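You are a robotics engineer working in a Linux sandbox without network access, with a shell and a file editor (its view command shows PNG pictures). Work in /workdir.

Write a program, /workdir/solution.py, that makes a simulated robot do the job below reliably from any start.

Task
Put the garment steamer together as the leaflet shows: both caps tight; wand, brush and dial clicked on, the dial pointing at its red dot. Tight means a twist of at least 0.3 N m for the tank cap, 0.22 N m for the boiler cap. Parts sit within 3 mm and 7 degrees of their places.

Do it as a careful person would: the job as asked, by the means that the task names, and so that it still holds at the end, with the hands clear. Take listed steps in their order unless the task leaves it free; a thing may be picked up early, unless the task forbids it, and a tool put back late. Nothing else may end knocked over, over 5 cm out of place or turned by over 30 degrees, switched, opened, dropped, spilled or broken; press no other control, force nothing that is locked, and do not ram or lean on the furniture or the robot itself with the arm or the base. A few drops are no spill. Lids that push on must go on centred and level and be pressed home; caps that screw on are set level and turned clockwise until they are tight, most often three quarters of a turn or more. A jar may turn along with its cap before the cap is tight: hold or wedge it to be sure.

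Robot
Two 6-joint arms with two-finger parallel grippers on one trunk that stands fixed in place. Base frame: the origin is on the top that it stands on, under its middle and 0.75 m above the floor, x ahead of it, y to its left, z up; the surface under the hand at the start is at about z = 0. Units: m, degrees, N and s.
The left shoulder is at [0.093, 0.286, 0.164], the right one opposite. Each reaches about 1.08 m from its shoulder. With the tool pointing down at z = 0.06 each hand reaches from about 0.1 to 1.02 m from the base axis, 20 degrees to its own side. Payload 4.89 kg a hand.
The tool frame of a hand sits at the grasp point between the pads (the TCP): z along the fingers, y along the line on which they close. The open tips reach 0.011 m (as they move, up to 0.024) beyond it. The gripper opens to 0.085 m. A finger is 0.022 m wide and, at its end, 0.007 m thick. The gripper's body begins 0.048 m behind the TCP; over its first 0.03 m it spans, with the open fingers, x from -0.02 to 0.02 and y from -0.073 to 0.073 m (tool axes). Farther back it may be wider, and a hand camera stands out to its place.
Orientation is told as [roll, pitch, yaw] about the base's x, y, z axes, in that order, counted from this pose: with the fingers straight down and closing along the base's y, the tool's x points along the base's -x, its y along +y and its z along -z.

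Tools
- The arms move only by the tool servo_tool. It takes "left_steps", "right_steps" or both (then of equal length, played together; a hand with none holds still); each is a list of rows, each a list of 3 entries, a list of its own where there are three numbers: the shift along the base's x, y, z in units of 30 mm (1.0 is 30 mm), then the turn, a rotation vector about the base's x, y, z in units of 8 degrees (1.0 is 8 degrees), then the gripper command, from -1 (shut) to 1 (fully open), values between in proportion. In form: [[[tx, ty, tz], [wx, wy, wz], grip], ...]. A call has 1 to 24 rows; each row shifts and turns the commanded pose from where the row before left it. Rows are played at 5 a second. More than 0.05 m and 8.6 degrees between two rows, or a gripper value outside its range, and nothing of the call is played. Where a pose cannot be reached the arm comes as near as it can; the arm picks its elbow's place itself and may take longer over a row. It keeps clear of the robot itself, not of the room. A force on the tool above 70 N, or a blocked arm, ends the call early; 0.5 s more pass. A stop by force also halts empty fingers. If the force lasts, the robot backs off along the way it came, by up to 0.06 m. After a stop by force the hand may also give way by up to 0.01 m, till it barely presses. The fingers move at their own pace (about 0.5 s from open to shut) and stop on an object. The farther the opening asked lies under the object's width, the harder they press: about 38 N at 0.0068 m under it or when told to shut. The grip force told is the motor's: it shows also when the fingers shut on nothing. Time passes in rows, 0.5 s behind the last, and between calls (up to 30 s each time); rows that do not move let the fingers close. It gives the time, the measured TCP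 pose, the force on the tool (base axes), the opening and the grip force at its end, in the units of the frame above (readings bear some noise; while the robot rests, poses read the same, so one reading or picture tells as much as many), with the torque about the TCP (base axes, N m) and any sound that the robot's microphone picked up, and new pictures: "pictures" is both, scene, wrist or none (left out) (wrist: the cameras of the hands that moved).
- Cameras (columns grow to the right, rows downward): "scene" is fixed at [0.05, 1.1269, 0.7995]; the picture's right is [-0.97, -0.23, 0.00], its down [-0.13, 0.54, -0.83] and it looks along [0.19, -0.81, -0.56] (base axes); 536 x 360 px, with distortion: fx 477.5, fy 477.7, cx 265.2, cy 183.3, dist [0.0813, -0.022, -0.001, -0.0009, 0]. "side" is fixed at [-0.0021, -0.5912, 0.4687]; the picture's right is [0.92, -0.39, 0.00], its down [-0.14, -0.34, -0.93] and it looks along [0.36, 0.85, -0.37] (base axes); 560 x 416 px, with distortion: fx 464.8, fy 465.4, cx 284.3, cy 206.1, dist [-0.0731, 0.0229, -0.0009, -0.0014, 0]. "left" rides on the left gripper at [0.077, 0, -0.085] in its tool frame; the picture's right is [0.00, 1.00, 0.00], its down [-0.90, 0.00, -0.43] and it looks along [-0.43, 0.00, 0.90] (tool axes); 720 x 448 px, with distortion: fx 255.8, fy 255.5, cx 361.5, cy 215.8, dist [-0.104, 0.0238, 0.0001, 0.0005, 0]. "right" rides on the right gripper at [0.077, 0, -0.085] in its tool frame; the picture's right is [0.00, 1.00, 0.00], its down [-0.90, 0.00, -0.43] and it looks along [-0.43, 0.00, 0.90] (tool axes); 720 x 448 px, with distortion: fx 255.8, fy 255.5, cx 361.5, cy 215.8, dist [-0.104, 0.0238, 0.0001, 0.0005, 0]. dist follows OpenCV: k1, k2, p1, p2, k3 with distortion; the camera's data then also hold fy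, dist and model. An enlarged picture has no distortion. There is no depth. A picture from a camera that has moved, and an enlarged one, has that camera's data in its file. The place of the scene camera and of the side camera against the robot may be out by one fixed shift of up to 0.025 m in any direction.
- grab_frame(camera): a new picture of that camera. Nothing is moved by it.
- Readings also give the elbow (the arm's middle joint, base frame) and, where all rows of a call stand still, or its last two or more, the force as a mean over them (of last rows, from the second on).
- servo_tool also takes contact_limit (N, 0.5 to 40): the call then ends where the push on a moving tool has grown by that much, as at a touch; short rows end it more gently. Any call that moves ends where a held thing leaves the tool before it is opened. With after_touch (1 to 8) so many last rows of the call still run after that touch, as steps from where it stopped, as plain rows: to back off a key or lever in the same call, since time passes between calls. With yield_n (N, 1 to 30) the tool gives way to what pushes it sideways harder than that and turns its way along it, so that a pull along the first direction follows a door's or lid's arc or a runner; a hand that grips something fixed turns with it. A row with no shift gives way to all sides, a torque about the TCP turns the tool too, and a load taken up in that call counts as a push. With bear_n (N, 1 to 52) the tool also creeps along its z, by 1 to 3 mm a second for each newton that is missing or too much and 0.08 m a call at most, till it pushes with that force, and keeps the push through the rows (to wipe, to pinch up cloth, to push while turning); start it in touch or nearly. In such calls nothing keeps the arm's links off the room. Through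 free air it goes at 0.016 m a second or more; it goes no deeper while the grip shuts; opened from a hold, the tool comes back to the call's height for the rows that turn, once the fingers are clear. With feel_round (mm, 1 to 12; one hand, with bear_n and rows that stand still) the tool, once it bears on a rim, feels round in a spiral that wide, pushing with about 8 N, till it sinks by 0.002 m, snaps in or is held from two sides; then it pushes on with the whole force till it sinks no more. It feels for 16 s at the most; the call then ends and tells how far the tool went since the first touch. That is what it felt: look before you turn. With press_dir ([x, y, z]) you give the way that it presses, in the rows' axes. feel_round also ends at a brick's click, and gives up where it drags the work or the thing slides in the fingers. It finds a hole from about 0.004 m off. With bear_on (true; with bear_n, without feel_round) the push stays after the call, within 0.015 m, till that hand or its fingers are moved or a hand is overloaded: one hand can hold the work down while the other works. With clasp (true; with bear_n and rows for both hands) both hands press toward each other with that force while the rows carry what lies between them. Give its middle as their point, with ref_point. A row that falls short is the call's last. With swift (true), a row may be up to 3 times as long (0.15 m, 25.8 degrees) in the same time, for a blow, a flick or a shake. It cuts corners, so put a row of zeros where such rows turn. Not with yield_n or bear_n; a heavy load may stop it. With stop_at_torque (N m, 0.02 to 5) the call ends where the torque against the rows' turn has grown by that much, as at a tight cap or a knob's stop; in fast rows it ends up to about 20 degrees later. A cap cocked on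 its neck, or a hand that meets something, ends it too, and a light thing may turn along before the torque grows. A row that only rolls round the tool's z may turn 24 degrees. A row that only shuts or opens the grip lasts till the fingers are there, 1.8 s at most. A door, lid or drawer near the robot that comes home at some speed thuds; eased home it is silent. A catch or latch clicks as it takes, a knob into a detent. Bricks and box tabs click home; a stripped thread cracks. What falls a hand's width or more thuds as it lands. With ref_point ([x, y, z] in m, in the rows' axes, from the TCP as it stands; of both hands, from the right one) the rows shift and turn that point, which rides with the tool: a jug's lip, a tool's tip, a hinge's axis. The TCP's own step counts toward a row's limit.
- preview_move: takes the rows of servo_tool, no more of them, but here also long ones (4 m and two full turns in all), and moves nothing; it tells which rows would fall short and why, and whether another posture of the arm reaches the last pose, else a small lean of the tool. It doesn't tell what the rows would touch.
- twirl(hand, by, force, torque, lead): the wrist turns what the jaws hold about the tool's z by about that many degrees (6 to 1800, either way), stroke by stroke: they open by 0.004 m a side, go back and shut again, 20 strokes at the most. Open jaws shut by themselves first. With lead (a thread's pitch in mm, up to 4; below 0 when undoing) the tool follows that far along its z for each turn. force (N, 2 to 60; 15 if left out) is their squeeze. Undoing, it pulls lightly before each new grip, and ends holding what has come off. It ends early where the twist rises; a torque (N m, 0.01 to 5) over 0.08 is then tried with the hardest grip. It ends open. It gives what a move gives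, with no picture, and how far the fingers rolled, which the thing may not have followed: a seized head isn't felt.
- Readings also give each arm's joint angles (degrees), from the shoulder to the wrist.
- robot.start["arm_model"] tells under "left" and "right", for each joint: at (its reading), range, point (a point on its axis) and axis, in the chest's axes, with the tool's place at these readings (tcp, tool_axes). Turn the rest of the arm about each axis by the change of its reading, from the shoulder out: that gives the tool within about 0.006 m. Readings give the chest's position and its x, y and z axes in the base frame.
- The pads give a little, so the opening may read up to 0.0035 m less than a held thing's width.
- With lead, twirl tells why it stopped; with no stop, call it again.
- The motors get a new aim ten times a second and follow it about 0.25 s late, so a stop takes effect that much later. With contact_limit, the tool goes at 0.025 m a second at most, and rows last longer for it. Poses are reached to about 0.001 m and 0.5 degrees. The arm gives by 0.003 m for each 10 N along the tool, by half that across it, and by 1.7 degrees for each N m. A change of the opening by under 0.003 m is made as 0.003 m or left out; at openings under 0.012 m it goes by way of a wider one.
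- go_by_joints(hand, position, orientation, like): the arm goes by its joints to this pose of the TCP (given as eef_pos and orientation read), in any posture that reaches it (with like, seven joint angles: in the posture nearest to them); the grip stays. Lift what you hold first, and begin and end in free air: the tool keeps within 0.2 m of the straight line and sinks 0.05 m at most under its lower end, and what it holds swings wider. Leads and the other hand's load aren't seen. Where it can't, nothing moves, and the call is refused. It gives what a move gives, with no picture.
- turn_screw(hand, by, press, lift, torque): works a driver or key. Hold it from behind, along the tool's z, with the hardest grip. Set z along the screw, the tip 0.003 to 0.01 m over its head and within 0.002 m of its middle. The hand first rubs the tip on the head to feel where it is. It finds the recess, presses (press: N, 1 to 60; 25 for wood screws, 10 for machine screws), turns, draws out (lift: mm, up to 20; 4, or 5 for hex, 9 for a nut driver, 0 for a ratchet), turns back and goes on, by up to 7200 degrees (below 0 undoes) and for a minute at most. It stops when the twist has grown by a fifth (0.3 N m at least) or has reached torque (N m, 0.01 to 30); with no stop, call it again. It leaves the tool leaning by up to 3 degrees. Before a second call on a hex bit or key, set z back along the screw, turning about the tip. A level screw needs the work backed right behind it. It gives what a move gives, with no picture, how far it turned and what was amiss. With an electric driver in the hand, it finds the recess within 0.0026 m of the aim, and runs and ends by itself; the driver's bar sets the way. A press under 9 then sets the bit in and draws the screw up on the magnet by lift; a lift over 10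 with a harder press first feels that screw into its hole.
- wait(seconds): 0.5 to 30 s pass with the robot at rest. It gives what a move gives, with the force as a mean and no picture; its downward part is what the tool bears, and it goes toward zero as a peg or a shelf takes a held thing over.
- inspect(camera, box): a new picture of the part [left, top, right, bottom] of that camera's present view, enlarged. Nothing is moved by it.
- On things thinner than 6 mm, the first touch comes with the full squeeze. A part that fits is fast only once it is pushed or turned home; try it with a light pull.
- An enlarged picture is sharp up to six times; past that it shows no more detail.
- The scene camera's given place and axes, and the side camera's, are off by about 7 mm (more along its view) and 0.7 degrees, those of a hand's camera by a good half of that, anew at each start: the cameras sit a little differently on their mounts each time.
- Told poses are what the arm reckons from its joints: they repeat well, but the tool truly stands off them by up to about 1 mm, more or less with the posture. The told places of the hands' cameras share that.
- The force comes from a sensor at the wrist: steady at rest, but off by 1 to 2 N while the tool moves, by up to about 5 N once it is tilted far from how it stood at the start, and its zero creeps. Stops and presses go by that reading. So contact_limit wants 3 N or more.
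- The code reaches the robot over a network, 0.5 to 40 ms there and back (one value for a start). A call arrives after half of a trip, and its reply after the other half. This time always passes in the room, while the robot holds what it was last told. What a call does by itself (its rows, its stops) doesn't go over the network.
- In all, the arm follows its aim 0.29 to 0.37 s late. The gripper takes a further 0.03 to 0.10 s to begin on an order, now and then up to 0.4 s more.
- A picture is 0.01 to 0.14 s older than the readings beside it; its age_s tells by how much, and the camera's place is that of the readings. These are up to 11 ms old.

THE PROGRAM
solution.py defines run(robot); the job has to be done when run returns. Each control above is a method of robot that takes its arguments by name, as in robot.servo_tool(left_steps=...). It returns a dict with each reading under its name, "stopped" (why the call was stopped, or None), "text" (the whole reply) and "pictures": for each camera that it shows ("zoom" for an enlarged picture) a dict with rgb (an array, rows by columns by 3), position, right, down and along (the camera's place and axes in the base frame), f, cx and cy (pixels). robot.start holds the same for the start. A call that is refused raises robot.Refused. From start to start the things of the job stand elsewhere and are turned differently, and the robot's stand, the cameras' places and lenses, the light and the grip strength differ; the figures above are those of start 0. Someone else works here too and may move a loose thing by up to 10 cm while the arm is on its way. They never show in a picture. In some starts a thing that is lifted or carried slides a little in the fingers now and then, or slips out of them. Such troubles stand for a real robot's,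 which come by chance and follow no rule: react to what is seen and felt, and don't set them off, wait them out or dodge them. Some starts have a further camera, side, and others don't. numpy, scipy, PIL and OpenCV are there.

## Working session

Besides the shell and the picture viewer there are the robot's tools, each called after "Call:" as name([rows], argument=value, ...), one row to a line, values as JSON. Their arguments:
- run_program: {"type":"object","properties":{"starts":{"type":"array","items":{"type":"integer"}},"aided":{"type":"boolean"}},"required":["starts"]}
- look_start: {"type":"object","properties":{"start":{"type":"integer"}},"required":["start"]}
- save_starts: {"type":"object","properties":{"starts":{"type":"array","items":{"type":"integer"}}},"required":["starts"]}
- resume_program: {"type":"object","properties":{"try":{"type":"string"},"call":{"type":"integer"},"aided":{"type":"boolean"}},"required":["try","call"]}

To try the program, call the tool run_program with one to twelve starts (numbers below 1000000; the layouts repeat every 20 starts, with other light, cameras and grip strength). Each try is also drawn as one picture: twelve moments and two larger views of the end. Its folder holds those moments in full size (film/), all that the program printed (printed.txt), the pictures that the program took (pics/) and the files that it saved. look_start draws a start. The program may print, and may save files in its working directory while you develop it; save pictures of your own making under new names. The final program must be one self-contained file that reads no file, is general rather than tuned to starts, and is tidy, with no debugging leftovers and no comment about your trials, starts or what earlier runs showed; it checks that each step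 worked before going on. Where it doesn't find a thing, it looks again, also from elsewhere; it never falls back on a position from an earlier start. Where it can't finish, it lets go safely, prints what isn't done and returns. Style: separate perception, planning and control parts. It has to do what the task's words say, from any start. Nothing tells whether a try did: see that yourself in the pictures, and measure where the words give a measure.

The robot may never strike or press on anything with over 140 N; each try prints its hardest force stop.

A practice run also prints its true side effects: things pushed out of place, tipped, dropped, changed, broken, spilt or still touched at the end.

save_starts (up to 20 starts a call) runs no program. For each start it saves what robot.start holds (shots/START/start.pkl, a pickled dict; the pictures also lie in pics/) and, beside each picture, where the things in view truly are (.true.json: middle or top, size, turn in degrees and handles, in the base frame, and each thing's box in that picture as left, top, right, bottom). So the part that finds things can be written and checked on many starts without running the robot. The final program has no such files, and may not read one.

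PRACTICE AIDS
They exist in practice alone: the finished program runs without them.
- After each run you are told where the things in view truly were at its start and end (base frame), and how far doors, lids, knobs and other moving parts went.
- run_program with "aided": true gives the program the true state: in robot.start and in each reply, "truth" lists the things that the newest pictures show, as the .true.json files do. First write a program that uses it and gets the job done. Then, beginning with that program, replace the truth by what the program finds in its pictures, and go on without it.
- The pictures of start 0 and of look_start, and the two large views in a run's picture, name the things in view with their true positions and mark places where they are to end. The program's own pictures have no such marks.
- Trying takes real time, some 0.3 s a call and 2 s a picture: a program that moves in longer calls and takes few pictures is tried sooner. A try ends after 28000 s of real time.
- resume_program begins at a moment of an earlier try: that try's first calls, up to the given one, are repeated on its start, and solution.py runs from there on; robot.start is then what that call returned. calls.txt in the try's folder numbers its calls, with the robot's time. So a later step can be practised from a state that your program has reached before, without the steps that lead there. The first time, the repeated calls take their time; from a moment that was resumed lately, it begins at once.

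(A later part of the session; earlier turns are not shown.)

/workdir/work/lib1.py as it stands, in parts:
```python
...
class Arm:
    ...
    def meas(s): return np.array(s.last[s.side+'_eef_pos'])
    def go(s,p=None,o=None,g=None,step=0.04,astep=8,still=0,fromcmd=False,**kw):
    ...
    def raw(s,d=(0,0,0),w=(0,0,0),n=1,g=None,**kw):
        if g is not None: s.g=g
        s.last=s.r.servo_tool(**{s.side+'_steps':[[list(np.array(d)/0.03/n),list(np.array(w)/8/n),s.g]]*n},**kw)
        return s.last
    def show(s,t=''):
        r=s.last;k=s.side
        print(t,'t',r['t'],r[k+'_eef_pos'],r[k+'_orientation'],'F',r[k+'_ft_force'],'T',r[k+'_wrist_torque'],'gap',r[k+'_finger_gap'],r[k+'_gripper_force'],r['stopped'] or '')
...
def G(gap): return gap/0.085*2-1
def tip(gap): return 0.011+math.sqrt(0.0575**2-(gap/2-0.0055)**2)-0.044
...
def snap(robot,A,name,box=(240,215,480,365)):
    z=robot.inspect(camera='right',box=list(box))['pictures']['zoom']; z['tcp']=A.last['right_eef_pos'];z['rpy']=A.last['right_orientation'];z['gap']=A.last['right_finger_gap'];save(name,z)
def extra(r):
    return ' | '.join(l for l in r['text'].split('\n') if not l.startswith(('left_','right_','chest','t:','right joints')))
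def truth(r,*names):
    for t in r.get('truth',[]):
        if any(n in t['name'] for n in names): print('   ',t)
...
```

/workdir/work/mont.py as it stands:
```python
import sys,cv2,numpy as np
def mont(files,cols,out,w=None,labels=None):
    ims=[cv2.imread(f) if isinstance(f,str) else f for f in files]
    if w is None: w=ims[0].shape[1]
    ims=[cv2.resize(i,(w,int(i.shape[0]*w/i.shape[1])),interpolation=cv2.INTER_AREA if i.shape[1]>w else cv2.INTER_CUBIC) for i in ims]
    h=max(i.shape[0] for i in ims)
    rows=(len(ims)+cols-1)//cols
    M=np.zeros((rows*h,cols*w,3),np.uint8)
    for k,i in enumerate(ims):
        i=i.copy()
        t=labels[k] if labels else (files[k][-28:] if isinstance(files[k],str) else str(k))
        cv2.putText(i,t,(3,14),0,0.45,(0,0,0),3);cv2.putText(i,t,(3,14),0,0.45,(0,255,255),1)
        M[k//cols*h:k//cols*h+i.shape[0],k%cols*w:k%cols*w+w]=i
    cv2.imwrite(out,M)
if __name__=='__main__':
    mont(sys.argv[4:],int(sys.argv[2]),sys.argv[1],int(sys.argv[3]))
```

View /workdir/work/m.png

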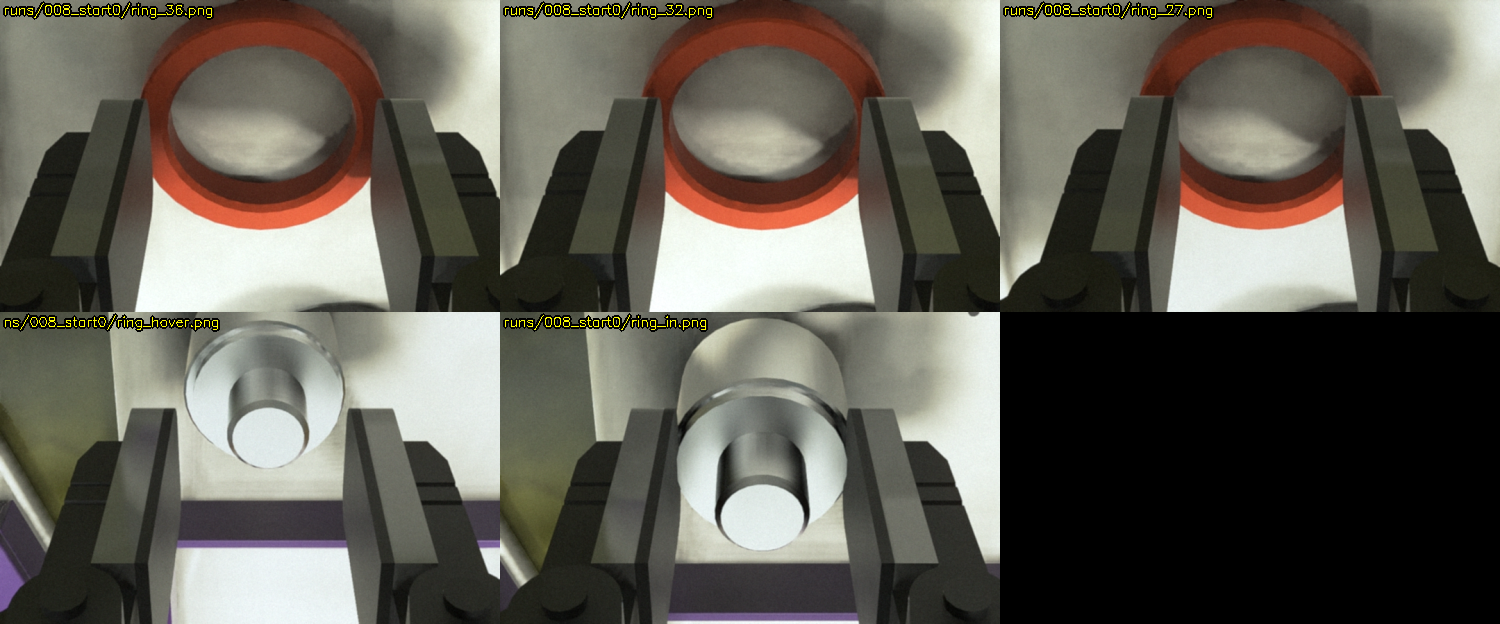

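```bash
cd /workdir; head -5 runs/008_start0/printed.txt; cat > work/e3.py <<'E'
def run(robot):
    A=Arm(robot,'right'); A.g=G(0.058)
    A.show('start');p=A.p.copy()
    for gap in (0.031,0.024,0.0):
        A.go([p[0],p[1],0.0048+tip(gap)],still=1)
        A.raw(g=G(gap));A.raw(n=1);A.show('gap %g'%gap);snap(robot,A,'ring_g%d'%(gap*1e3),(285,215,435,310))
        r=A.raw((0,0,0.012),n=3,pictures='wrist');A.show('up');print(extra(r));truth(r,'ring')
        A.last=robot.wait(seconds=3);A.show('wait');snap(robot,A,'ring_%d'%(gap*1e3),(285,215,435,310))
        r=A.raw(pictures='wrist');truth(r,'ring')
        held=[t for t in r['truth'] if 'ring' in t['name']][0]['centre'][2]>0.012
        if held: A.raw((0,0,-0.012),n=3)
        A.raw(g=G(0.058));A.p=A.meas()
    A.go([p[0],p[1],0.05]);A.raw(g=G(0.016))
    A.go([p[0],p[1]-0.0165,0.05]);A.go([p[0],p[1]-0.0165,0.006+tip(0.005)],step=0.005,still=1);A.show('wall');A.raw(g=-1);A.raw();A.show('wall grip')
    r=A.raw((0,0,0.012),n=3,pictures='wrist');A.show('up');print(extra(r));truth(r,'ring');snap(robot,A,'ring_wall',(285,215,485,340))
E
cat work/lib1.py work/e3.py > solution.py
```

```text
start t 38.4 [0.2195, -0.0672, 0.0277] [-0.2, 0.0, -0.1] F [0.0, 0.6, 0.8] T [-0.07, -0.03, 0.03] gap 0.0575 0.1 
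gap 0.036 t 40.2 [0.2195, -0.0674, 0.0278] [0.3, 0.1, -0.1] F [-0.1, 0.3, 0.6] T [-0.03, 0.01, 0.02] gap 0.0363 1.4 
up t 41.4 [0.2197, -0.0673, 0.0398] [0.3, 0.1, -0.1] F [0.1, 0.6, 0.1] T [-0.1, -0.02, -0.02] gap 0.0357 0.0 

    {'name': 'seal ring', 'centre': [0.22, -0.067, 0.008], 'size': [0.042, 0.042, 0.008], 'yaw': -91.0, 'tilt': 0, 'foot_top_z': [0.004, 0.012]}
```

Call:
resume_program(try="006_start0", call=28, aided=true)

```text
start 0: the program ran to its end; ended at 78 s after 38 calls; force stops 0; side effects: steamer seal is still touched; picture: runs/009_start0/film.png
truly, at the start (base frame, m): steamer base middle [0.32, 0.087, 0.036], turned 159.0 degrees; limescale trap middle [0.245, 0.328, 0.032], turned -90.0 degrees; seal ring middle [0.219, -0.068, 0.008], turned -91.0 degrees; water tank middle [0.415, 0.3, 0.045], turned -90.0 degrees; filter cartridge middle [0.33, 0.326, 0.039], turned -90.0 degrees; boiler cap middle [0.287, -0.051, 0.022], turned 80.0 degrees; steam dial middle [0.211, 0.282, 0.012], turned -140.0 degrees; tank cap middle [0.285, 0.28, 0.02], turned -90.0 degrees; steam wand middle [0.427, -0.07, 0.072], turned -91.0 degrees; fabric brush middle [0.359, -0.069, 0.013], turned -91.0 degrees; front flap middle [0.57, 0.533, 0.295], turned to 0.0 degrees (shut 0.0, open 90.0); front flap middle [0.575, 0.523, 0.379], turned to 0.0 degrees (shut 0.0, open 90.0); front flap middle [0.572, 0.537, 0.211], turned to 0.0 degrees (shut 0.0, open 90.0); front flap middle [0.569, 0.506, 0.462], turned to 0.0 degrees (shut 0.0, open 90.0); front flap middle [0.578, 0.54, 0.127], turned to 0.0 degrees (shut 0.0, open 90.0); steamer leaflet middle [0.69, 0.108, 0.3], turned -90.0 degrees
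truly, at the end (base frame, m): steamer base middle [0.32, 0.087, 0.036], turned 159.0 degrees; limescale trap middle [0.299, 0.072, 0.06], turned -168.0 degrees; seal ring middle [0.219, -0.067, 0.02], turned -91.0 degrees; water tank middle [0.415, 0.3, 0.045], turned -90.0 degrees; filter cartridge middle [0.33, 0.326, 0.039], turned -90.0 degrees; boiler cap middle [0.287, -0.051, 0.022], turned 80.0 degrees; steam dial middle [0.211, 0.282, 0.012], turned -140.0 degrees; tank cap middle [0.285, 0.28, 0.02], turned -90.0 degrees; steam wand middle [0.427, -0.07, 0.072], turned -91.0 degrees; fabric brush middle [0.359, -0.069, 0.013], turned -91.0 degrees; wand tray middle [0.327, -0.069, 0.011], turned -91.0 degrees; bagged black top middle [0.307, -0.334, 0.014], turned -92.0 degrees; bagged grey top middle [0.279, -0.341, 0.033], turned -91.0 degrees; bagged light blue top middle [0.279, -0.372, 0.048], turned -88.0 degrees; bagged rainbow top middle [0.335, -0.412, 0.065], turned -93.0 degrees; bagged orange sweatshirt middle [0.536, -0.33, 0.025], turned -93.0 degrees
truly, parts that move: front flap turns from 0 (shut) to 90 (open) degrees: 0 at the start, 0 to 0 on the way, 0 at the end; front flap turns from 0 (shut) to 90 (open) degrees: 0 at the start, 0 to 0 on the way, 0 at the end; front flap turns from 0 (shut) to 90 (open) degrees: 0 at the start, 0 to 0 on the way, 0 at the end; front flap turns from 0 (shut) to 90 (open) degrees: 0 at the start, 0 to 0 on the way, 0 at the end; front flap turns from 0 (shut) to 90 (open) degrees: 0 at the start, 0 to 0 on the way, 0 at the end
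rt t 38.4 [0.2195, -0.0672, 0.0277] [-0.2, 0.0, -0.1] F [0.0, 0.6, 0.8] T [-0.07, -0.03, 0.03] gap 0.0575 0.1 
gap 0.031 t 41.4 [0.2194, -0.0673, 0.0288] [0.3, 0.1, -0.1] F [-0.4, 1.0, 1.4] T [-0.02, 0.04, 0.01] gap 0.0315 1.9 
up t 42.6 [0.2197, -0.0672, 0.0408] [0.3, 0.0, -0.1] F [0.1, 0.2, -0.1] T [-0.04, -0.01, -0.01] gap 0.0313 1.7 

    {'name': 'seal ring', 'centre': [0.22, -0.067, 0.02], 'size': [0.042, 0.042, 0.008], 'yaw': -91.0, 'tilt': 0, 'foot_top_z': [0.016, 0.024]}
wait t 46.1 [0.2196, -0.0673, 0.0406] [0.3, 0.1, -0.1] F [0.2, 0.2, -0.3] T [-0.04, 0.0, -0.01] gap 0.0313 1.2 
    {'name': 'seal ring', 'centre': [0.22, -0.067, 0.02], 'size': [0.042, 0.042, 0.008], 'yaw': -91.0, 'tilt': 0, 'foot_top_z': [0.016, 0.024]}
gap 0.024 t 52.1 [0.2206, -0.0667, 0.0296] [-0.6, -0.2, -0.1] F [0.0, -0.6, 2.5] T [-0.05, 0.01, 0.02] gap 0.0239 6.8 
up t 53.4 [0.2195, -0.0672, 0.041] [-0.6, -0.2, -0.1] F [0.3, -0.1, -0.2] T [0.03, 0.02, 0.0] gap 0.0239 6.5 

    {'name': 'seal ring', 'centre': [0.219, -0.067, 0.019], 'size': [0.042, 0.042, 0.008], 'yaw': -90.0, 'tilt': 0, 'foot_top_z': [0.015, 0.023]}
wait t 56.9 [0.2196, -0.0672, 0.0408] [-0.6, -0.2, -0.1] F [0.0, -0.2, -0.4] T [0.06, -0.02, -0.01] gap 0.0239 6.3 
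    {'name': 'seal ring', 'centre': [0.219, -0.067, 0.019], 'size': [0.042, 0.042, 0.008], 'yaw': -90.0, 'tilt': 0, 'foot_top_z': [0.015, 0.023]}
gap 0 t 62.9 [0.2198, -0.0671, 0.0299] [-0.2, -0.1, -0.1] F [0.1, 0.3, 1.3] T [-0.08, -0.05, 0.03] gap 0.02 37.9 
up t 64.1 [0.2195, -0.0672, 0.0416] [-0.1, -0.1, -0.1] F [-0.3, 0.0, 0.1] T [0.0, -0.06, -0.01] gap 0.02 37.3 

    {'name': 'seal ring', 'centre': [0.219, -0.067, 0.02], 'size': [0.042, 0.042, 0.008], 'yaw': -90.0, 'tilt': 1, 'foot_top_z': [0.015, 0.024]}
wait t 67.7 [0.2195, -0.0672, 0.0415] [-0.1, 0.0, -0.1] F [-0.5, -0.3, 0.3] T [0.04, -0.08, -0.01] gap 0.02 38.3 
    {'name': 'seal ring', 'centre': [0.219, -0.067, 0.02], 'size': [0.042, 0.042, 0.008], 'yaw': -90.0, 'tilt': 1, 'foot_top_z': [0.015, 0.024]}
wall t 74.9 [0.2196, -0.0843, 0.0311] [-0.2, 0.0, -0.1] F [-0.1, 0.4, 0.3] T [-0.06, -0.05, 0.01] gap 0.0156 0.1 
wall grip t 76.7 [0.2196, -0.0842, 0.0311] [-0.7, -0.2, -0.1] F [0.0, 0.1, 0.1] T [-0.01, -0.04, 0.0] gap 0.0092 37.7 
up t 77.8 [0.2195, -0.0834, 0.043] [-0.7, -0.1, -0.1] F [0.1, -0.1, -0.2] T [0.02, -0.02, 0.0] gap 0.0092 37.7 

    {'name': 'seal ring', 'centre': [0.219, -0.067, 0.02], 'size': [0.042, 0.042, 0.008], 'yaw': -91.0, 'tilt': 1, 'foot_top_z': [0.016, 0.024]}
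```

```bash
cd /workdir; d=$(ls -d runs/* | tail -1); head -12 $d/printed.txt; python3 work/mont.py work/m.png 4 500 $d/ring_{g31,31,g24,24,g0,0,wall}.png
```

```text
start t 38.4 [0.2195, -0.0672, 0.0277] [-0.2, 0.0, -0.1] F [0.0, 0.6, 0.8] T [-0.07, -0.03, 0.03] gap 0.0575 0.1 
gap 0.031 t 41.4 [0.2194, -0.0673, 0.0288] [0.3, 0.1, -0.1] F [-0.4, 1.0, 1.4] T [-0.02, 0.04, 0.01] gap 0.0315 1.9 
up t 42.6 [0.2197, -0.0672, 0.0408] [0.3, 0.0, -0.1] F [0.1, 0.2, -0.1] T [-0.04, -0.01, -0.01] gap 0.0313 1.7 

    {'name': 'seal ring', 'centre': [0.22, -0.067, 0.02], 'size': [0.042, 0.042, 0.008], 'yaw': -91.0, 'tilt': 0, 'foot_top_z': [0.016, 0.024]}
wait t 46.1 [0.2196, -0.0673, 0.0406] [0.3, 0.1, -0.1] F [0.2, 0.2, -0.3] T [-0.04, 0.0, -0.01] gap 0.0313 1.2 
    {'name': 'seal ring', 'centre': [0.22, -0.067, 0.02], 'size': [0.042, 0.042, 0.008], 'yaw': -91.0, 'tilt': 0, 'foot_top_z': [0.016, 0.024]}
gap 0.024 t 52.1 [0.2206, -0.0667, 0.0296] [-0.6, -0.2, -0.1] F [0.0, -0.6, 2.5] T [-0.05, 0.01, 0.02] gap 0.0239 6.8 
up t 53.4 [0.2195, -0.0672, 0.041] [-0.6, -0.2, -0.1] F [0.3, -0.1, -0.2] T [0.03, 0.02, 0.0] gap 0.0239 6.5 

    {'name': 'seal ring', 'centre': [0.219, -0.067, 0.019], 'size': [0.042, 0.042, 0.008], 'yaw': -90.0, 'tilt': 0, 'foot_top_z': [0.015, 0.023]}
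wait t 56.9 [0.2196, -0.0672, 0.0408] [-0.6, -0.2, -0.1] F [0.0, -0.2, -0.4] T [0.06, -0.02, -0.01] gap 0.0239 6.3 
```

View /workdir/work/m.png

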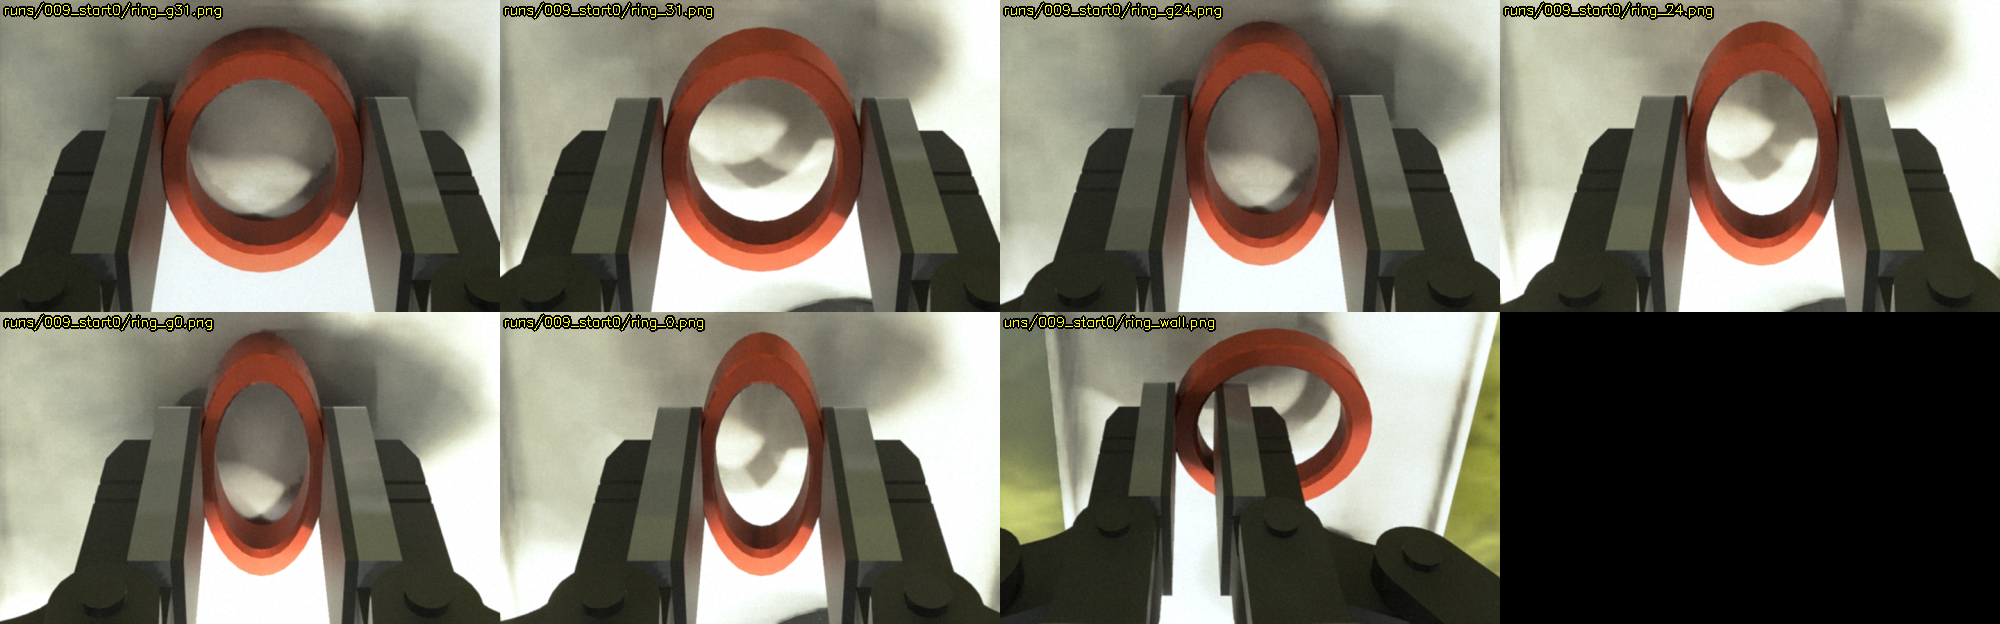

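```bash
cd /workdir; ls; ls work runs; cat work/lib1.py; cat work/geo.py
```

```text
pics
runs
shots
solution.py
start0
work
runs:
002_start0
003_start0
004_start0
005_start0
006_start0
007_start0
008_start0
009_start0

work:
basefit.pk
cal0.py
dims.py
dims2.py
e1.py
e2.py
e3.py
geo.py
lib0.py
lib1.py
m.png
m0.npy
m2.png
mont.py
rect.py
import numpy as np, cv2, pickle, math
from scipy.spatial.transform import Rotation as Rot
R0=np.diag([-1.,1.,-1.])
def rpy2R(o): return Rot.from_euler('xyz',o,degrees=True).as_matrix()@R0
class Arm:
    def __init__(s,robot,side):
        s.r=robot;s.side=side;s.last=robot.start
        s.p=np.array(robot.start[side+'_eef_pos']);s.o=np.array(robot.start[side+'_orientation']);s.g=1.0
    def meas(s): return np.array(s.last[s.side+'_eef_pos'])
    def go(s,p=None,o=None,g=None,step=0.04,astep=8,still=0,fromcmd=False,**kw):
        p=s.p if p is None else np.array(p,float)
        o=s.o if o is None else np.array(o,float)
        g=s.g if g is None else g
        p0=s.p if fromcmd else s.meas(); Rp=rpy2R(s.o) if fromcmd else rpy2R(s.last[s.side+'_orientation'])
        n=max(1,math.ceil(np.linalg.norm(p-p0)/step),math.ceil(np.linalg.norm(o-s.o)/astep))
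        rows=[]
        for i in range(n):
            R=rpy2R(s.o+(o-s.o)*(i+1)/n)
            rows.append([list((p-p0)/n/0.03),list(Rot.from_matrix(R@Rp.T).as_rotvec(degrees=True)/8),g]);Rp=R
        rows+=[[[0,0,0],[0,0,0],g]]*still
        pics=kw.pop('pictures','none')
        s.p,s.o,s.g=p,o,g
        for i in range(0,len(rows),24):
            s.last=s.r.servo_tool(**{s.side+'_steps':rows[i:i+24]},pictures=pics if i+24>=len(rows) else 'none',**kw)
            if s.last['stopped']: print('STOP',s.last['stopped']); s.p=s.meas(); return s.last
        return s.last
    def raw(s,d=(0,0,0),w=(0,0,0),n=1,g=None,**kw):
        if g is not None: s.g=g
        s.last=s.r.servo_tool(**{s.side+'_steps':[[list(np.array(d)/0.03/n),list(np.array(w)/8/n),s.g]]*n},**kw)
        return s.last
    def show(s,t=''):
        r=s.last;k=s.side
        print(t,'t',r['t'],r[k+'_eef_pos'],r[k+'_orientation'],'F',r[k+'_ft_force'],'T',r[k+'_wrist_torque'],'gap',r[k+'_finger_gap'],r[k+'_gripper_force'],r['stopped'] or '')
def save(name,pic):
    cv2.imwrite(name+'.png',pic['rgb'][:,:,::-1]); pickle.dump(pic,open(name+'.pkl','wb'))
CAMP=np.array([0.077,0,-0.085])
def project(pic,P):
    P=np.atleast_2d(P)-pic['position']
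    x=P@pic['right']/(P@pic['along']);y=P@pic['down']/(P@pic['along'])
    d=pic.get('dist')
    if d is not None:
        r2=x*x+y*y;k=1+d[0]*r2+d[1]*r2*r2
        x,y=x*k+2*d[2]*x*y+d[3]*(r2+2*x*x),y*k+d[2]*(r2+2*y*y)+2*d[3]*x*y
    return np.c_[pic['f']*x+pic['cx'],pic.get('fy',pic['f'])*y+pic['cy']]
def zoom(robot,side,pic,P,half):
    uv=project(pic,P)[0]; dist=np.dot(np.array(P)-pic['position'],pic['along'])
    h=max(pic['f']*half/dist,37.5); w=h*1.6
    u=np.clip(uv[0],w,720-w);v=np.clip(uv[1],h,448-h)
    return robot.inspect(camera=side,box=[int(u-w),int(v-h),int(u+w),int(v+h)])['pictures']['zoom']
def look_from(A,P,dist,pitch,yaw):
    # camera axis through P
    R=rpy2R([0,pitch,yaw]); al=R@np.array([-0.431,0,0.902])
    c=np.array(P)-al*dist
    return A.go(c-R@CAMP,R,pictures='wrist')['pictures'][A.side]
def G(gap): return gap/0.085*2-1
def tip(gap): return 0.011+math.sqrt(0.0575**2-(gap/2-0.0055)**2)-0.044
BYAW=158.96
def bp(x,y,z):
    a=math.radians(BYAW);return np.array([320.0+x*math.cos(a)-y*math.sin(a),86.3+x*math.sin(a)+y*math.cos(a),z])/1000
def snap(robot,A,name,box=(240,215,480,365)):
    z=robot.inspect(camera='right',box=list(box))['pictures']['zoom']; z['tcp']=A.last['right_eef_pos'];z['rpy']=A.last['right_orientation'];z['gap']=A.last['right_finger_gap'];save(name,z)
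def extra(r):
    return ' | '.join(l for l in r['text'].split('\n') if not l.startswith(('left_','right_','chest','t:','right joints')))
def truth(r,*names):
    for t in r.get('truth',[]):
        if any(n in t['name'] for n in names): print('   ',t)
def park(L):
    b=np.array([0.06,0.42])
    def at(phi,r,z):
        c,s=math.cos(math.radians(phi)),math.sin(math.radians(phi))
        return [b[0]+r*c+0.133*s,b[1]+r*s-0.133*c,z]
    L.go(at(15,0.33,0.36),[0,0,15])
    for phi in range(45,166,30): L.go(at(phi,0.33,0.36),[0,0,phi])
    L.go(at(165,0.42,0.36),[0,0,165])
def pick(robot,A,name,xy,ztip,yaw,w,sq,pre=0.016,hz=0.2):
    A.go([A.p[0],A.p[1],max(hz,A.p[2])]);A.go([*xy,hz],[0,0,yaw],G(min(0.085,w+pre)))
    A.go([*xy,ztip+tip(w)+0.02]);A.go([*xy,ztip+tip(w)],step=0.005,still=1);A.show(name+' down')
    A.raw(g=G(max(0,w-sq)));A.raw(n=2);A.show(name+' grip');snap(robot,A,name+'_grip')
    A.go([*xy,ztip+tip(w)+0.03],step=0.006);A.go([*xy,hz],still=2);A.show(name+' up');snap(robot,A,name+'_up')
import math
import cv2
import numpy as np
from scipy.spatial.transform import Rotation
MM=1e-3
UP=np.array([0.,0.,1.])
def pose(position=(0,0,0),yaw=0.0):
    T=np.eye(4);T[:3,:3]=Rotation.from_euler('z',yaw,degrees=True).as_matrix();T[:3,3]=position;return T
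def twist(v):
    T=np.eye(4);T[:3,:3]=Rotation.from_rotvec(v[3:]).as_matrix();T[:3,3]=v[:3];return T
inv=np.linalg.inv
def apply(T,P): return P@T[:3,:3].T+T[:3,3]
class Solid:
    def __init__(self,half,z,at=(0,0),bore=None,bevel=0.0,lead=0.0,drawn=True):
        self.half=np.atleast_1d(half)*MM;self.round=len(self.half)==1
        self.low,self.high=z[0]*MM,z[1]*MM;self.at=np.array(at)*MM
        self.bore=None if bore is None else np.atleast_1d(bore)*MM
        self.bevel,self.lead,self.drawn=bevel*MM,lead*MM,drawn
    def _beyond(self,xy,half):
        if self.round: return np.hypot(xy[...,0],xy[...,1])-half[0]
        return np.maximum(np.abs(xy[...,0])-half[0],np.abs(xy[...,1])-half[1])
    def distance(self,P):
        xy,z=P[...,:2]-self.at,P[...,2]
        d=np.maximum(self._beyond(xy,self.half)+np.clip(z-self.high+self.bevel,0,self.bevel),np.maximum(self.low-z,z-self.high))
        if self.bore is not None:
            d=np.maximum(d,np.clip(z-self.high+self.lead,0,self.lead)-self._beyond(xy,self.bore))
        return d
    def _loop(self,half,z,n):
        if self.round:
            a=np.linspace(0,2*np.pi,n,endpoint=False)
            return np.c_[self.at+half[0]*np.c_[np.cos(a),np.sin(a)],np.full(n,z)],np.c_[-np.sin(a),np.cos(a),np.zeros(n)]
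        s=np.linspace(-0.8,0.8,n//4);o=np.ones_like(s)
        xy=np.r_[np.c_[s,o],np.c_[s,-o],np.c_[o,s],np.c_[-o,s]]*half
        return np.c_[self.at+xy,np.full(len(xy),z)],np.repeat(np.eye(3)[:2],2*len(s),axis=0)
    def edges(self,eye,n=48):
        loops=[(self.half,self.high-self.bevel)]
        if self.high>self.low: loops.append((self.half,self.low))
        if self.bevel: loops.append((self.half-self.bevel,self.high))
        if self.bore is not None:
            loops+=[(self.bore,self.high-self.lead),(self.bore,self.low)]
            if self.lead: loops.append((self.bore+self.lead,self.high))
        out=[self._loop(h,z,n) for h,z in loops]
        if self.high>self.low:
            if self.round:
                d=eye[:2]-self.at;a=math.atan2(d[1],d[0]);b=math.acos(min(1,self.half[0]/max(np.hypot(*d),1e-6)))
                feet=self.half[0]*np.array([[math.cos(a+s*b),math.sin(a+s*b)] for s in(-1,1)])
            else: feet=self.half*np.array([[1,1],[1,-1],[-1,1],[-1,-1]])
            z=self.low+(self.high-self.low)*np.linspace(0.1,0.9,8)
            out+=[(np.c_[np.tile(self.at+f,(8,1)),z],np.tile(UP,(8,1))) for f in feet]
        return np.concatenate([p for p,_ in out]),np.concatenate([t for _,t in out])
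class View:
    def __init__(self,pic):
        self.rgb=pic['rgb'];self.f=np.array([pic['f'],pic.get('fy',pic['f'])]);self.c=np.array([pic['cx'],pic['cy']])
        self.dist=pic.get('dist')
        u,_,vt=np.linalg.svd(np.c_[pic['right'],pic['down'],pic['along']])
        self.told=np.eye(4);self.told[:3,:3]=u@vt;self.told[:3,3]=pic['position']
        self.tones=cv2.GaussianBlur(np.sqrt(self.rgb.astype(np.float32)+8)*16,(0,0),0.8)
    def pixels(self,Q):
        xy=Q[...,:2]/np.maximum(Q[...,2:],1e-3)
        if self.dist is not None:
            k1,k2,p1,p2,_=self.dist;x,y=xy[...,0],xy[...,1];r2=np.minimum(x*x+y*y,4);k=1+k1*r2+k2*r2*r2
            xy=np.stack([x*k+2*p1*x*y+p2*(r2+2*x*x),y*k+p1*(r2+2*y*y)+2*p2*x*y],-1)
        return xy*self.f+self.c
    def inside(self,uv,m=2):
        h,w=self.rgb.shape[:2];return (uv[...,0]>m)&(uv[...,0]<w-1-m)&(uv[...,1]>m)&(uv[...,1]<h-1-m)
    def sample(self,uv,image=None):
        uv=uv.astype(np.float32)
        return cv2.remap(self.tones if image is None else image,uv[...,0],uv[...,1],cv2.INTER_LINEAR,borderMode=cv2.BORDER_REPLICATE)
STEPS=np.r_[np.geomspace(0.6,12,10),np.arange(14,130,2.5)]*MM
def unhidden(P,eye,bodies):
    ray=eye-P;L=np.linalg.norm(ray,axis=1,keepdims=True)
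    Q=P[:,None]+(ray/L)[:,None]*np.minimum(STEPS,L)[...,None]
    ok=np.ones(len(P),bool)
    for solids,T in bodies:
        q=apply(inv(T),Q)
        for s in solids: ok&=s.distance(q).min(1)>-0.03*MM
    return ok
def peaks(view,uv,normal,reach):
    """Places and strengths of colour steps along each normal"""
    d=np.arange(-reach,reach+0.1,1.0);tangent=normal[:,::-1]*[1,-1]
    line=uv[:,None]+normal[:,None]*d[:,None]
    prof=sum(view.sample(line+tangent[:,None]*s) for s in(-1.5,0,1.5))/3
    g=np.linalg.norm(prof[:,2:]-prof[:,:-2],axis=2)/2
    a,b,c=g[:,:-2],g[:,1:-1],g[:,2:]
    top=(b>a)&(b>=c)
    where=d[2:-2]+np.where(top,0.5*(a-c)/np.minimum(a-2*b+c,-1e-6),0)
    return where,top*b**2/(b**2+5.0**2)
```

```bash
cd /workdir; cat work/e2.py; cat work/e3.py; cat work/dims2.py; cat work/cal0.py; cat work/rect.py
```

```text
def run(robot):
    A=Arm(robot,'right'); L=Arm(robot,'left')
    A.go([0.33,0.0,0.3],[0,0,0]); park(L)
    pick(robot,A,'trap',(0.245,0.3276),0.0485,60,0.014,0.007)
    N=bp(14,22,72)
    A.go([N[0],N[1],0.2],[0,0,BYAW-180]);A.go([N[0],N[1],0.072+0.0445+tip(0.014)+0.006],still=2);A.show('hover');snap(robot,A,'trap_hover')
    r=A.raw((0,0,-0.05),n=10,contact_limit=5);A.show('in');print(extra(r));A.p=A.meas()
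    A.raw(g=G(0.03));A.go([N[0],N[1],0.2],pictures='wrist');truth(A.last,'trap','base')
    pick(robot,A,'ring',(0.2193,-0.0677),0.0055,0,0.042,0.002)
    A.go([N[0],N[1],0.2],[0,0,BYAW-180]);A.go([N[0],N[1],0.092+0.0015+tip(0.042)],still=2);A.show('hover');snap(robot,A,'ring_hover')
    r=A.raw((0,0,-0.045),n=10,contact_limit=4);A.show('in');print(extra(r));A.p=A.meas();snap(robot,A,'ring_in')
    A.raw(g=G(0.052));A.go([N[0],N[1],0.2],pictures='wrist');truth(A.last,'ring','base')
    pick(robot,A,'bcap',(0.2865,-0.051),0.019,90,0.042,0.01)
    A.go([N[0],N[1],0.2],[0,0,200]);A.go([N[0],N[1],0.092+0.015+tip(0.042)],still=2);A.show('hover');snap(robot,A,'bcap_hover')
    r=A.raw((0,0,-0.04),n=10,contact_limit=5,pictures='wrist');A.show('in');print(extra(r));truth(r,'boiler','base');A.p=A.meas()
    for i in range(14):
        r=A.raw(w=(0,0,-22),n=3,bear_n=6,stop_at_torque=0.25);A.show('turn');print(extra(r))
        if r['stopped']:break
    r=A.raw(n=2,pictures='both');A.show();truth(r,'boiler','base')
def run(robot):
    A=Arm(robot,'right'); A.g=G(0.058)
    A.show('start');p=A.p.copy()
    for gap in (0.031,0.024,0.0):
        A.go([p[0],p[1],0.0048+tip(gap)],still=1)
        A.raw(g=G(gap));A.raw(n=1);A.show('gap %g'%gap);snap(robot,A,'ring_g%d'%(gap*1e3),(285,215,435,310))
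        r=A.raw((0,0,0.012),n=3,pictures='wrist');A.show('up');print(extra(r));truth(r,'ring')
        A.last=robot.wait(seconds=3);A.show('wait');snap(robot,A,'ring_%d'%(gap*1e3),(285,215,435,310))
        r=A.raw(pictures='wrist');truth(r,'ring')
        held=[t for t in r['truth'] if 'ring' in t['name']][0]['centre'][2]>0.012
        if held: A.raw((0,0,-0.012),n=3)
        A.raw(g=G(0.058));A.p=A.meas()
    A.go([p[0],p[1],0.05]);A.raw(g=G(0.016))
    A.go([p[0],p[1]-0.0165,0.05]);A.go([p[0],p[1]-0.0165,0.006+tip(0.005)],step=0.005,still=1);A.show('wall');A.raw(g=-1);A.raw();A.show('wall grip')
    r=A.raw((0,0,0.012),n=3,pictures='wrist');A.show('up');print(extra(r));truth(r,'ring');snap(robot,A,'ring_wall',(285,215,485,340))
import sys;sys.path.insert(0,'work')
from dims import *
b=pickle.load(open('work/basefit.pk','rb'));M=base(b)[2]
V=load('runs/005_start0');V3=load('runs/003_start0')
def T(p): return pose((p['X']*MM,p['Y']*MM,0.004),p.get('yaw',0))
def plunger(p): return [Solid(p['r'],(0,p['z1'])),Solid(p['fr'],(p['z1'],p['z2'])),Solid(p['kr'],(p['z2'],p['z3']),bevel=p['b']),Solid(p['cr'],(0,p['cz']),bore=p['ci'])],T(p),M
def cap(p): return [Solid(p['r'],(0,p['z']),bevel=p['b'])],T(p),M
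def ring(p): return [Solid(p['r'],(0,p['z']),bore=p['ri'])],T(p),M
def tank(p): return [Solid((27.5,41.5),(0,p['z0']),drawn=False),Solid((p['a'],p['b']),(p['z0'],p['z1'])),Solid(p['r'],(p['z1'],p['z2']),bore=p['ri'],lead=p['l'],bevel=p['bv'])],T(p),M
def brush(p): return [Solid((p['a'],p['b']),(0,p['z'])),Solid((39,4.5),(2,14),(0,-24),drawn=False)],T(p),M
def wand(p): return [Solid((p['a'],p['b']),(p['z0'],p['z']),bevel=p['bv']),Solid((30,15),(90,p['z0']),drawn=False),Solid(p['r'],(20,90)),Solid((p['ha'],p['hb']),(0,p['hz']))],T(p),M
ims=[]
def go(n,f,x,vs,**k):
    print(n,end=' ');p,i=fit(f,x,vs,out=1,sigmas=(1.5,1,0.7,0.5,0.3,0.2,0.2),**k);ims.extend(i[:3] if len(i)>2 else i)
v=lambda n:[V[n+str(i)] for i in range(3)]
v3=lambda n:[V3[n+str(i)] for i in range(2)]
go('trap',plunger,dict(X=245,Y=328,r=9,z1=40,fr=13.5,z2=43,kr=7,z3=55,b=1,cr=13,cz=20,ci=10),v('trap'))
go('filt',plunger,dict(X=330,Y=326,r=12,z1=55,fr=16.5,z2=58,kr=7,z3=70,b=1,cr=16,cz=20,ci=13),v('filt'))
go('tank',tank,dict(X=415,Y=300,yaw=-90,z0=68,z1=70,z2=82,a=28,b=42,r=17,ri=12.7,l=1,bv=0.4),v('tank'))
go('tcap',cap,dict(X=285,Y=280,r=22.5,z=31,b=1.5),v('tcap'))
go('dial',cap,dict(X=211,Y=282,r=14.5,z=16,b=1.2),v('dial'))
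mont.mont(ims,3,'work/m.png',660);ims.clear()
go('bcap',cap,dict(X=287,Y=-51,r=20.5,z=35,b=1.5),v3('bcap'))
go('ring',ring,dict(X=219,Y=-68,r=21,z=8,ri=16),v3('ring'))
go('brush',brush,dict(X=363.5,Y=-69,yaw=-91,a=43.5,b=19.5,z=18),v3('brush'))
go('wand',wand,dict(X=427,Y=-70,yaw=-91,a=40,b=16,z0=112,z=135,bv=1,r=12,ha=14,hb=12,hz=17),v3('wand'))
mont.mont(ims,3,'work/m2.png',660)
import sys,pickle,glob,numpy as np,cv2
from scipy.optimize import least_squares
from scipy.spatial.transform import Rotation as Rot
D='runs/005_start0/'
V={}
for f in sorted(glob.glob(D+'*.pkl')):
    V[f.split('/')[-1][:-4]]=pickle.load(open(f,'rb'))
def cam(v,m):
    R=np.c_[v['right'],v['down'],v['along']]; u,_,vt=np.linalg.svd(R);R=u@vt
    return v['position']+R@m[:3], R@Rot.from_rotvec(m[3:6]).as_matrix()
def proj(v,m,P):
    c,R=cam(v,m);q=(np.atleast_2d(P)-c)@R
    return q[:,:2]/q[:,2:]*[v['f'],v.get('fy',v['f'])]+[v['cx'],v['cy']]
def bp(x,y,z):
    a=np.radians(159);return np.array([0.32+x*np.cos(a)-y*np.sin(a),0.087+x*np.sin(a)+y*np.cos(a),z])
def blobs(v):
    g=v['rgb'][:,:,1].astype(np.float32);g=cv2.GaussianBlur(g,(0,0),1)
    bg=cv2.morphologyEx(g,cv2.MORPH_CLOSE,np.ones((55,55),np.uint8))
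    m=(g<0.72*bg)&(bg>120)
    n,l,st,c=cv2.connectedComponentsWithStats(m.astype(np.uint8))
    return [(c[i],st[i,4]) for i in range(1,n) if 8<st[i,4]<2500 and st[i,4]>0.62*st[i,2]*st[i,3] and 0.5<st[i,2]/st[i,3]<2 and min(st[i,0],st[i,1])>0]
if __name__=='__main__':
    v=V['base0'];print({k:x for k,x in v.items() if k!='rgb'})
    P=np.array([bp(0.04+0.02*np.cos(a),-0.03+0.02*np.sin(a),0.05) for a in np.radians([180,135,90,45])])
    m=np.zeros(6)
    for tol in (0.012,0.003,0.002):
        obs=[]
        for n,v in V.items():
            if n[:-1] not in('base','pin','neck','sock'):continue
            B=blobs(v)
            if not B: continue
            C=np.array([b[0] for b in B]);uv=proj(v,m,P);s=v['f']/np.dot(P[0]-v['position'],v['along'])
            if tol>0.01:
                best=max(((np.sum(np.linalg.norm((uv+c-u)[:,None]-C,axis=2).min(1)<0.002*s),tuple(c-u)) for c in C for u in uv if np.linalg.norm(c-u)<tol*s),default=(0,0))
                if best[0]<4: continue
                uv=uv+best[1]
            for k in range(4):
                d=np.linalg.norm(C-uv[k],axis=1)
                if d.min()<0.002*s: obs.append((n,k,C[d.argmin()],s))
        def res(x): return np.concatenate([(proj(V[n],x[:6],x[6:].reshape(4,3)[k])[0]-c)/s*1000 for n,k,c,s in obs])
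        r=least_squares(res,np.r_[m,P.ravel()],loss='soft_l1',f_scale=0.2,x_scale=1e-3);m=r.x[:6];P=r.x[6:].reshape(4,3)
        print(len(obs),np.std(r.fun),m[:3]*1000,np.degrees(m[3:]))
    a=np.radians(159);Rb=np.array([[np.cos(a),-np.sin(a),0],[np.sin(a),np.cos(a),0],[0,0,1]])
    print(np.round((P-[0.32,0.087,0])@Rb*1000,2))
    for (n,k,c,s),e in zip(obs,r.fun.reshape(-1,2)):
        if k in(0,3):print(n,k,e.round(2))
    np.save('work/m0.npy',m)
import sys;sys.path.insert(0,'work')
from cal0 import *
import mont
m=np.load('work/m0.npy')
def rect(v,x0,x1,y0,y1,z,s=8):
    X,Y=np.meshgrid(np.arange(x0,x1,1/s),np.arange(y1,y0,-1/s))
    P=bp(X.ravel()/1e3,Y.ravel()/1e3,np.full(X.size,z/1e3)).T
    uv=proj(v,m,P).astype(np.float32).reshape(*X.shape,2)
    im=cv2.remap(v['rgb'][:,:,::-1].copy(),uv[...,0],uv[...,1],cv2.INTER_LINEAR)
    for x in range(x0,x1,10):
        cv2.line(im,((x-x0)*s,0),((x-x0)*s,im.shape[0]),(0,255,255),1);cv2.putText(im,str(x),((x-x0)*s+2,30),0,0.45,(0,0,255),1)
    for y in range(y1,y0,-10):
        cv2.line(im,(0,(y1-y)*s),(im.shape[1],(y1-y)*s),(0,255,255),1);cv2.putText(im,str(y),(2,(y1-y)*s-2),0,0.45,(0,0,255),1)
    return im
mont.mont([rect(V['sock0'],50,110,-10,50,68,10),rect(V['neck0'],-10,50,-10,50,72,10),rect(V['frame0'],-110,-10,-50,50,62,6)],3,'work/m.png',600)
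```

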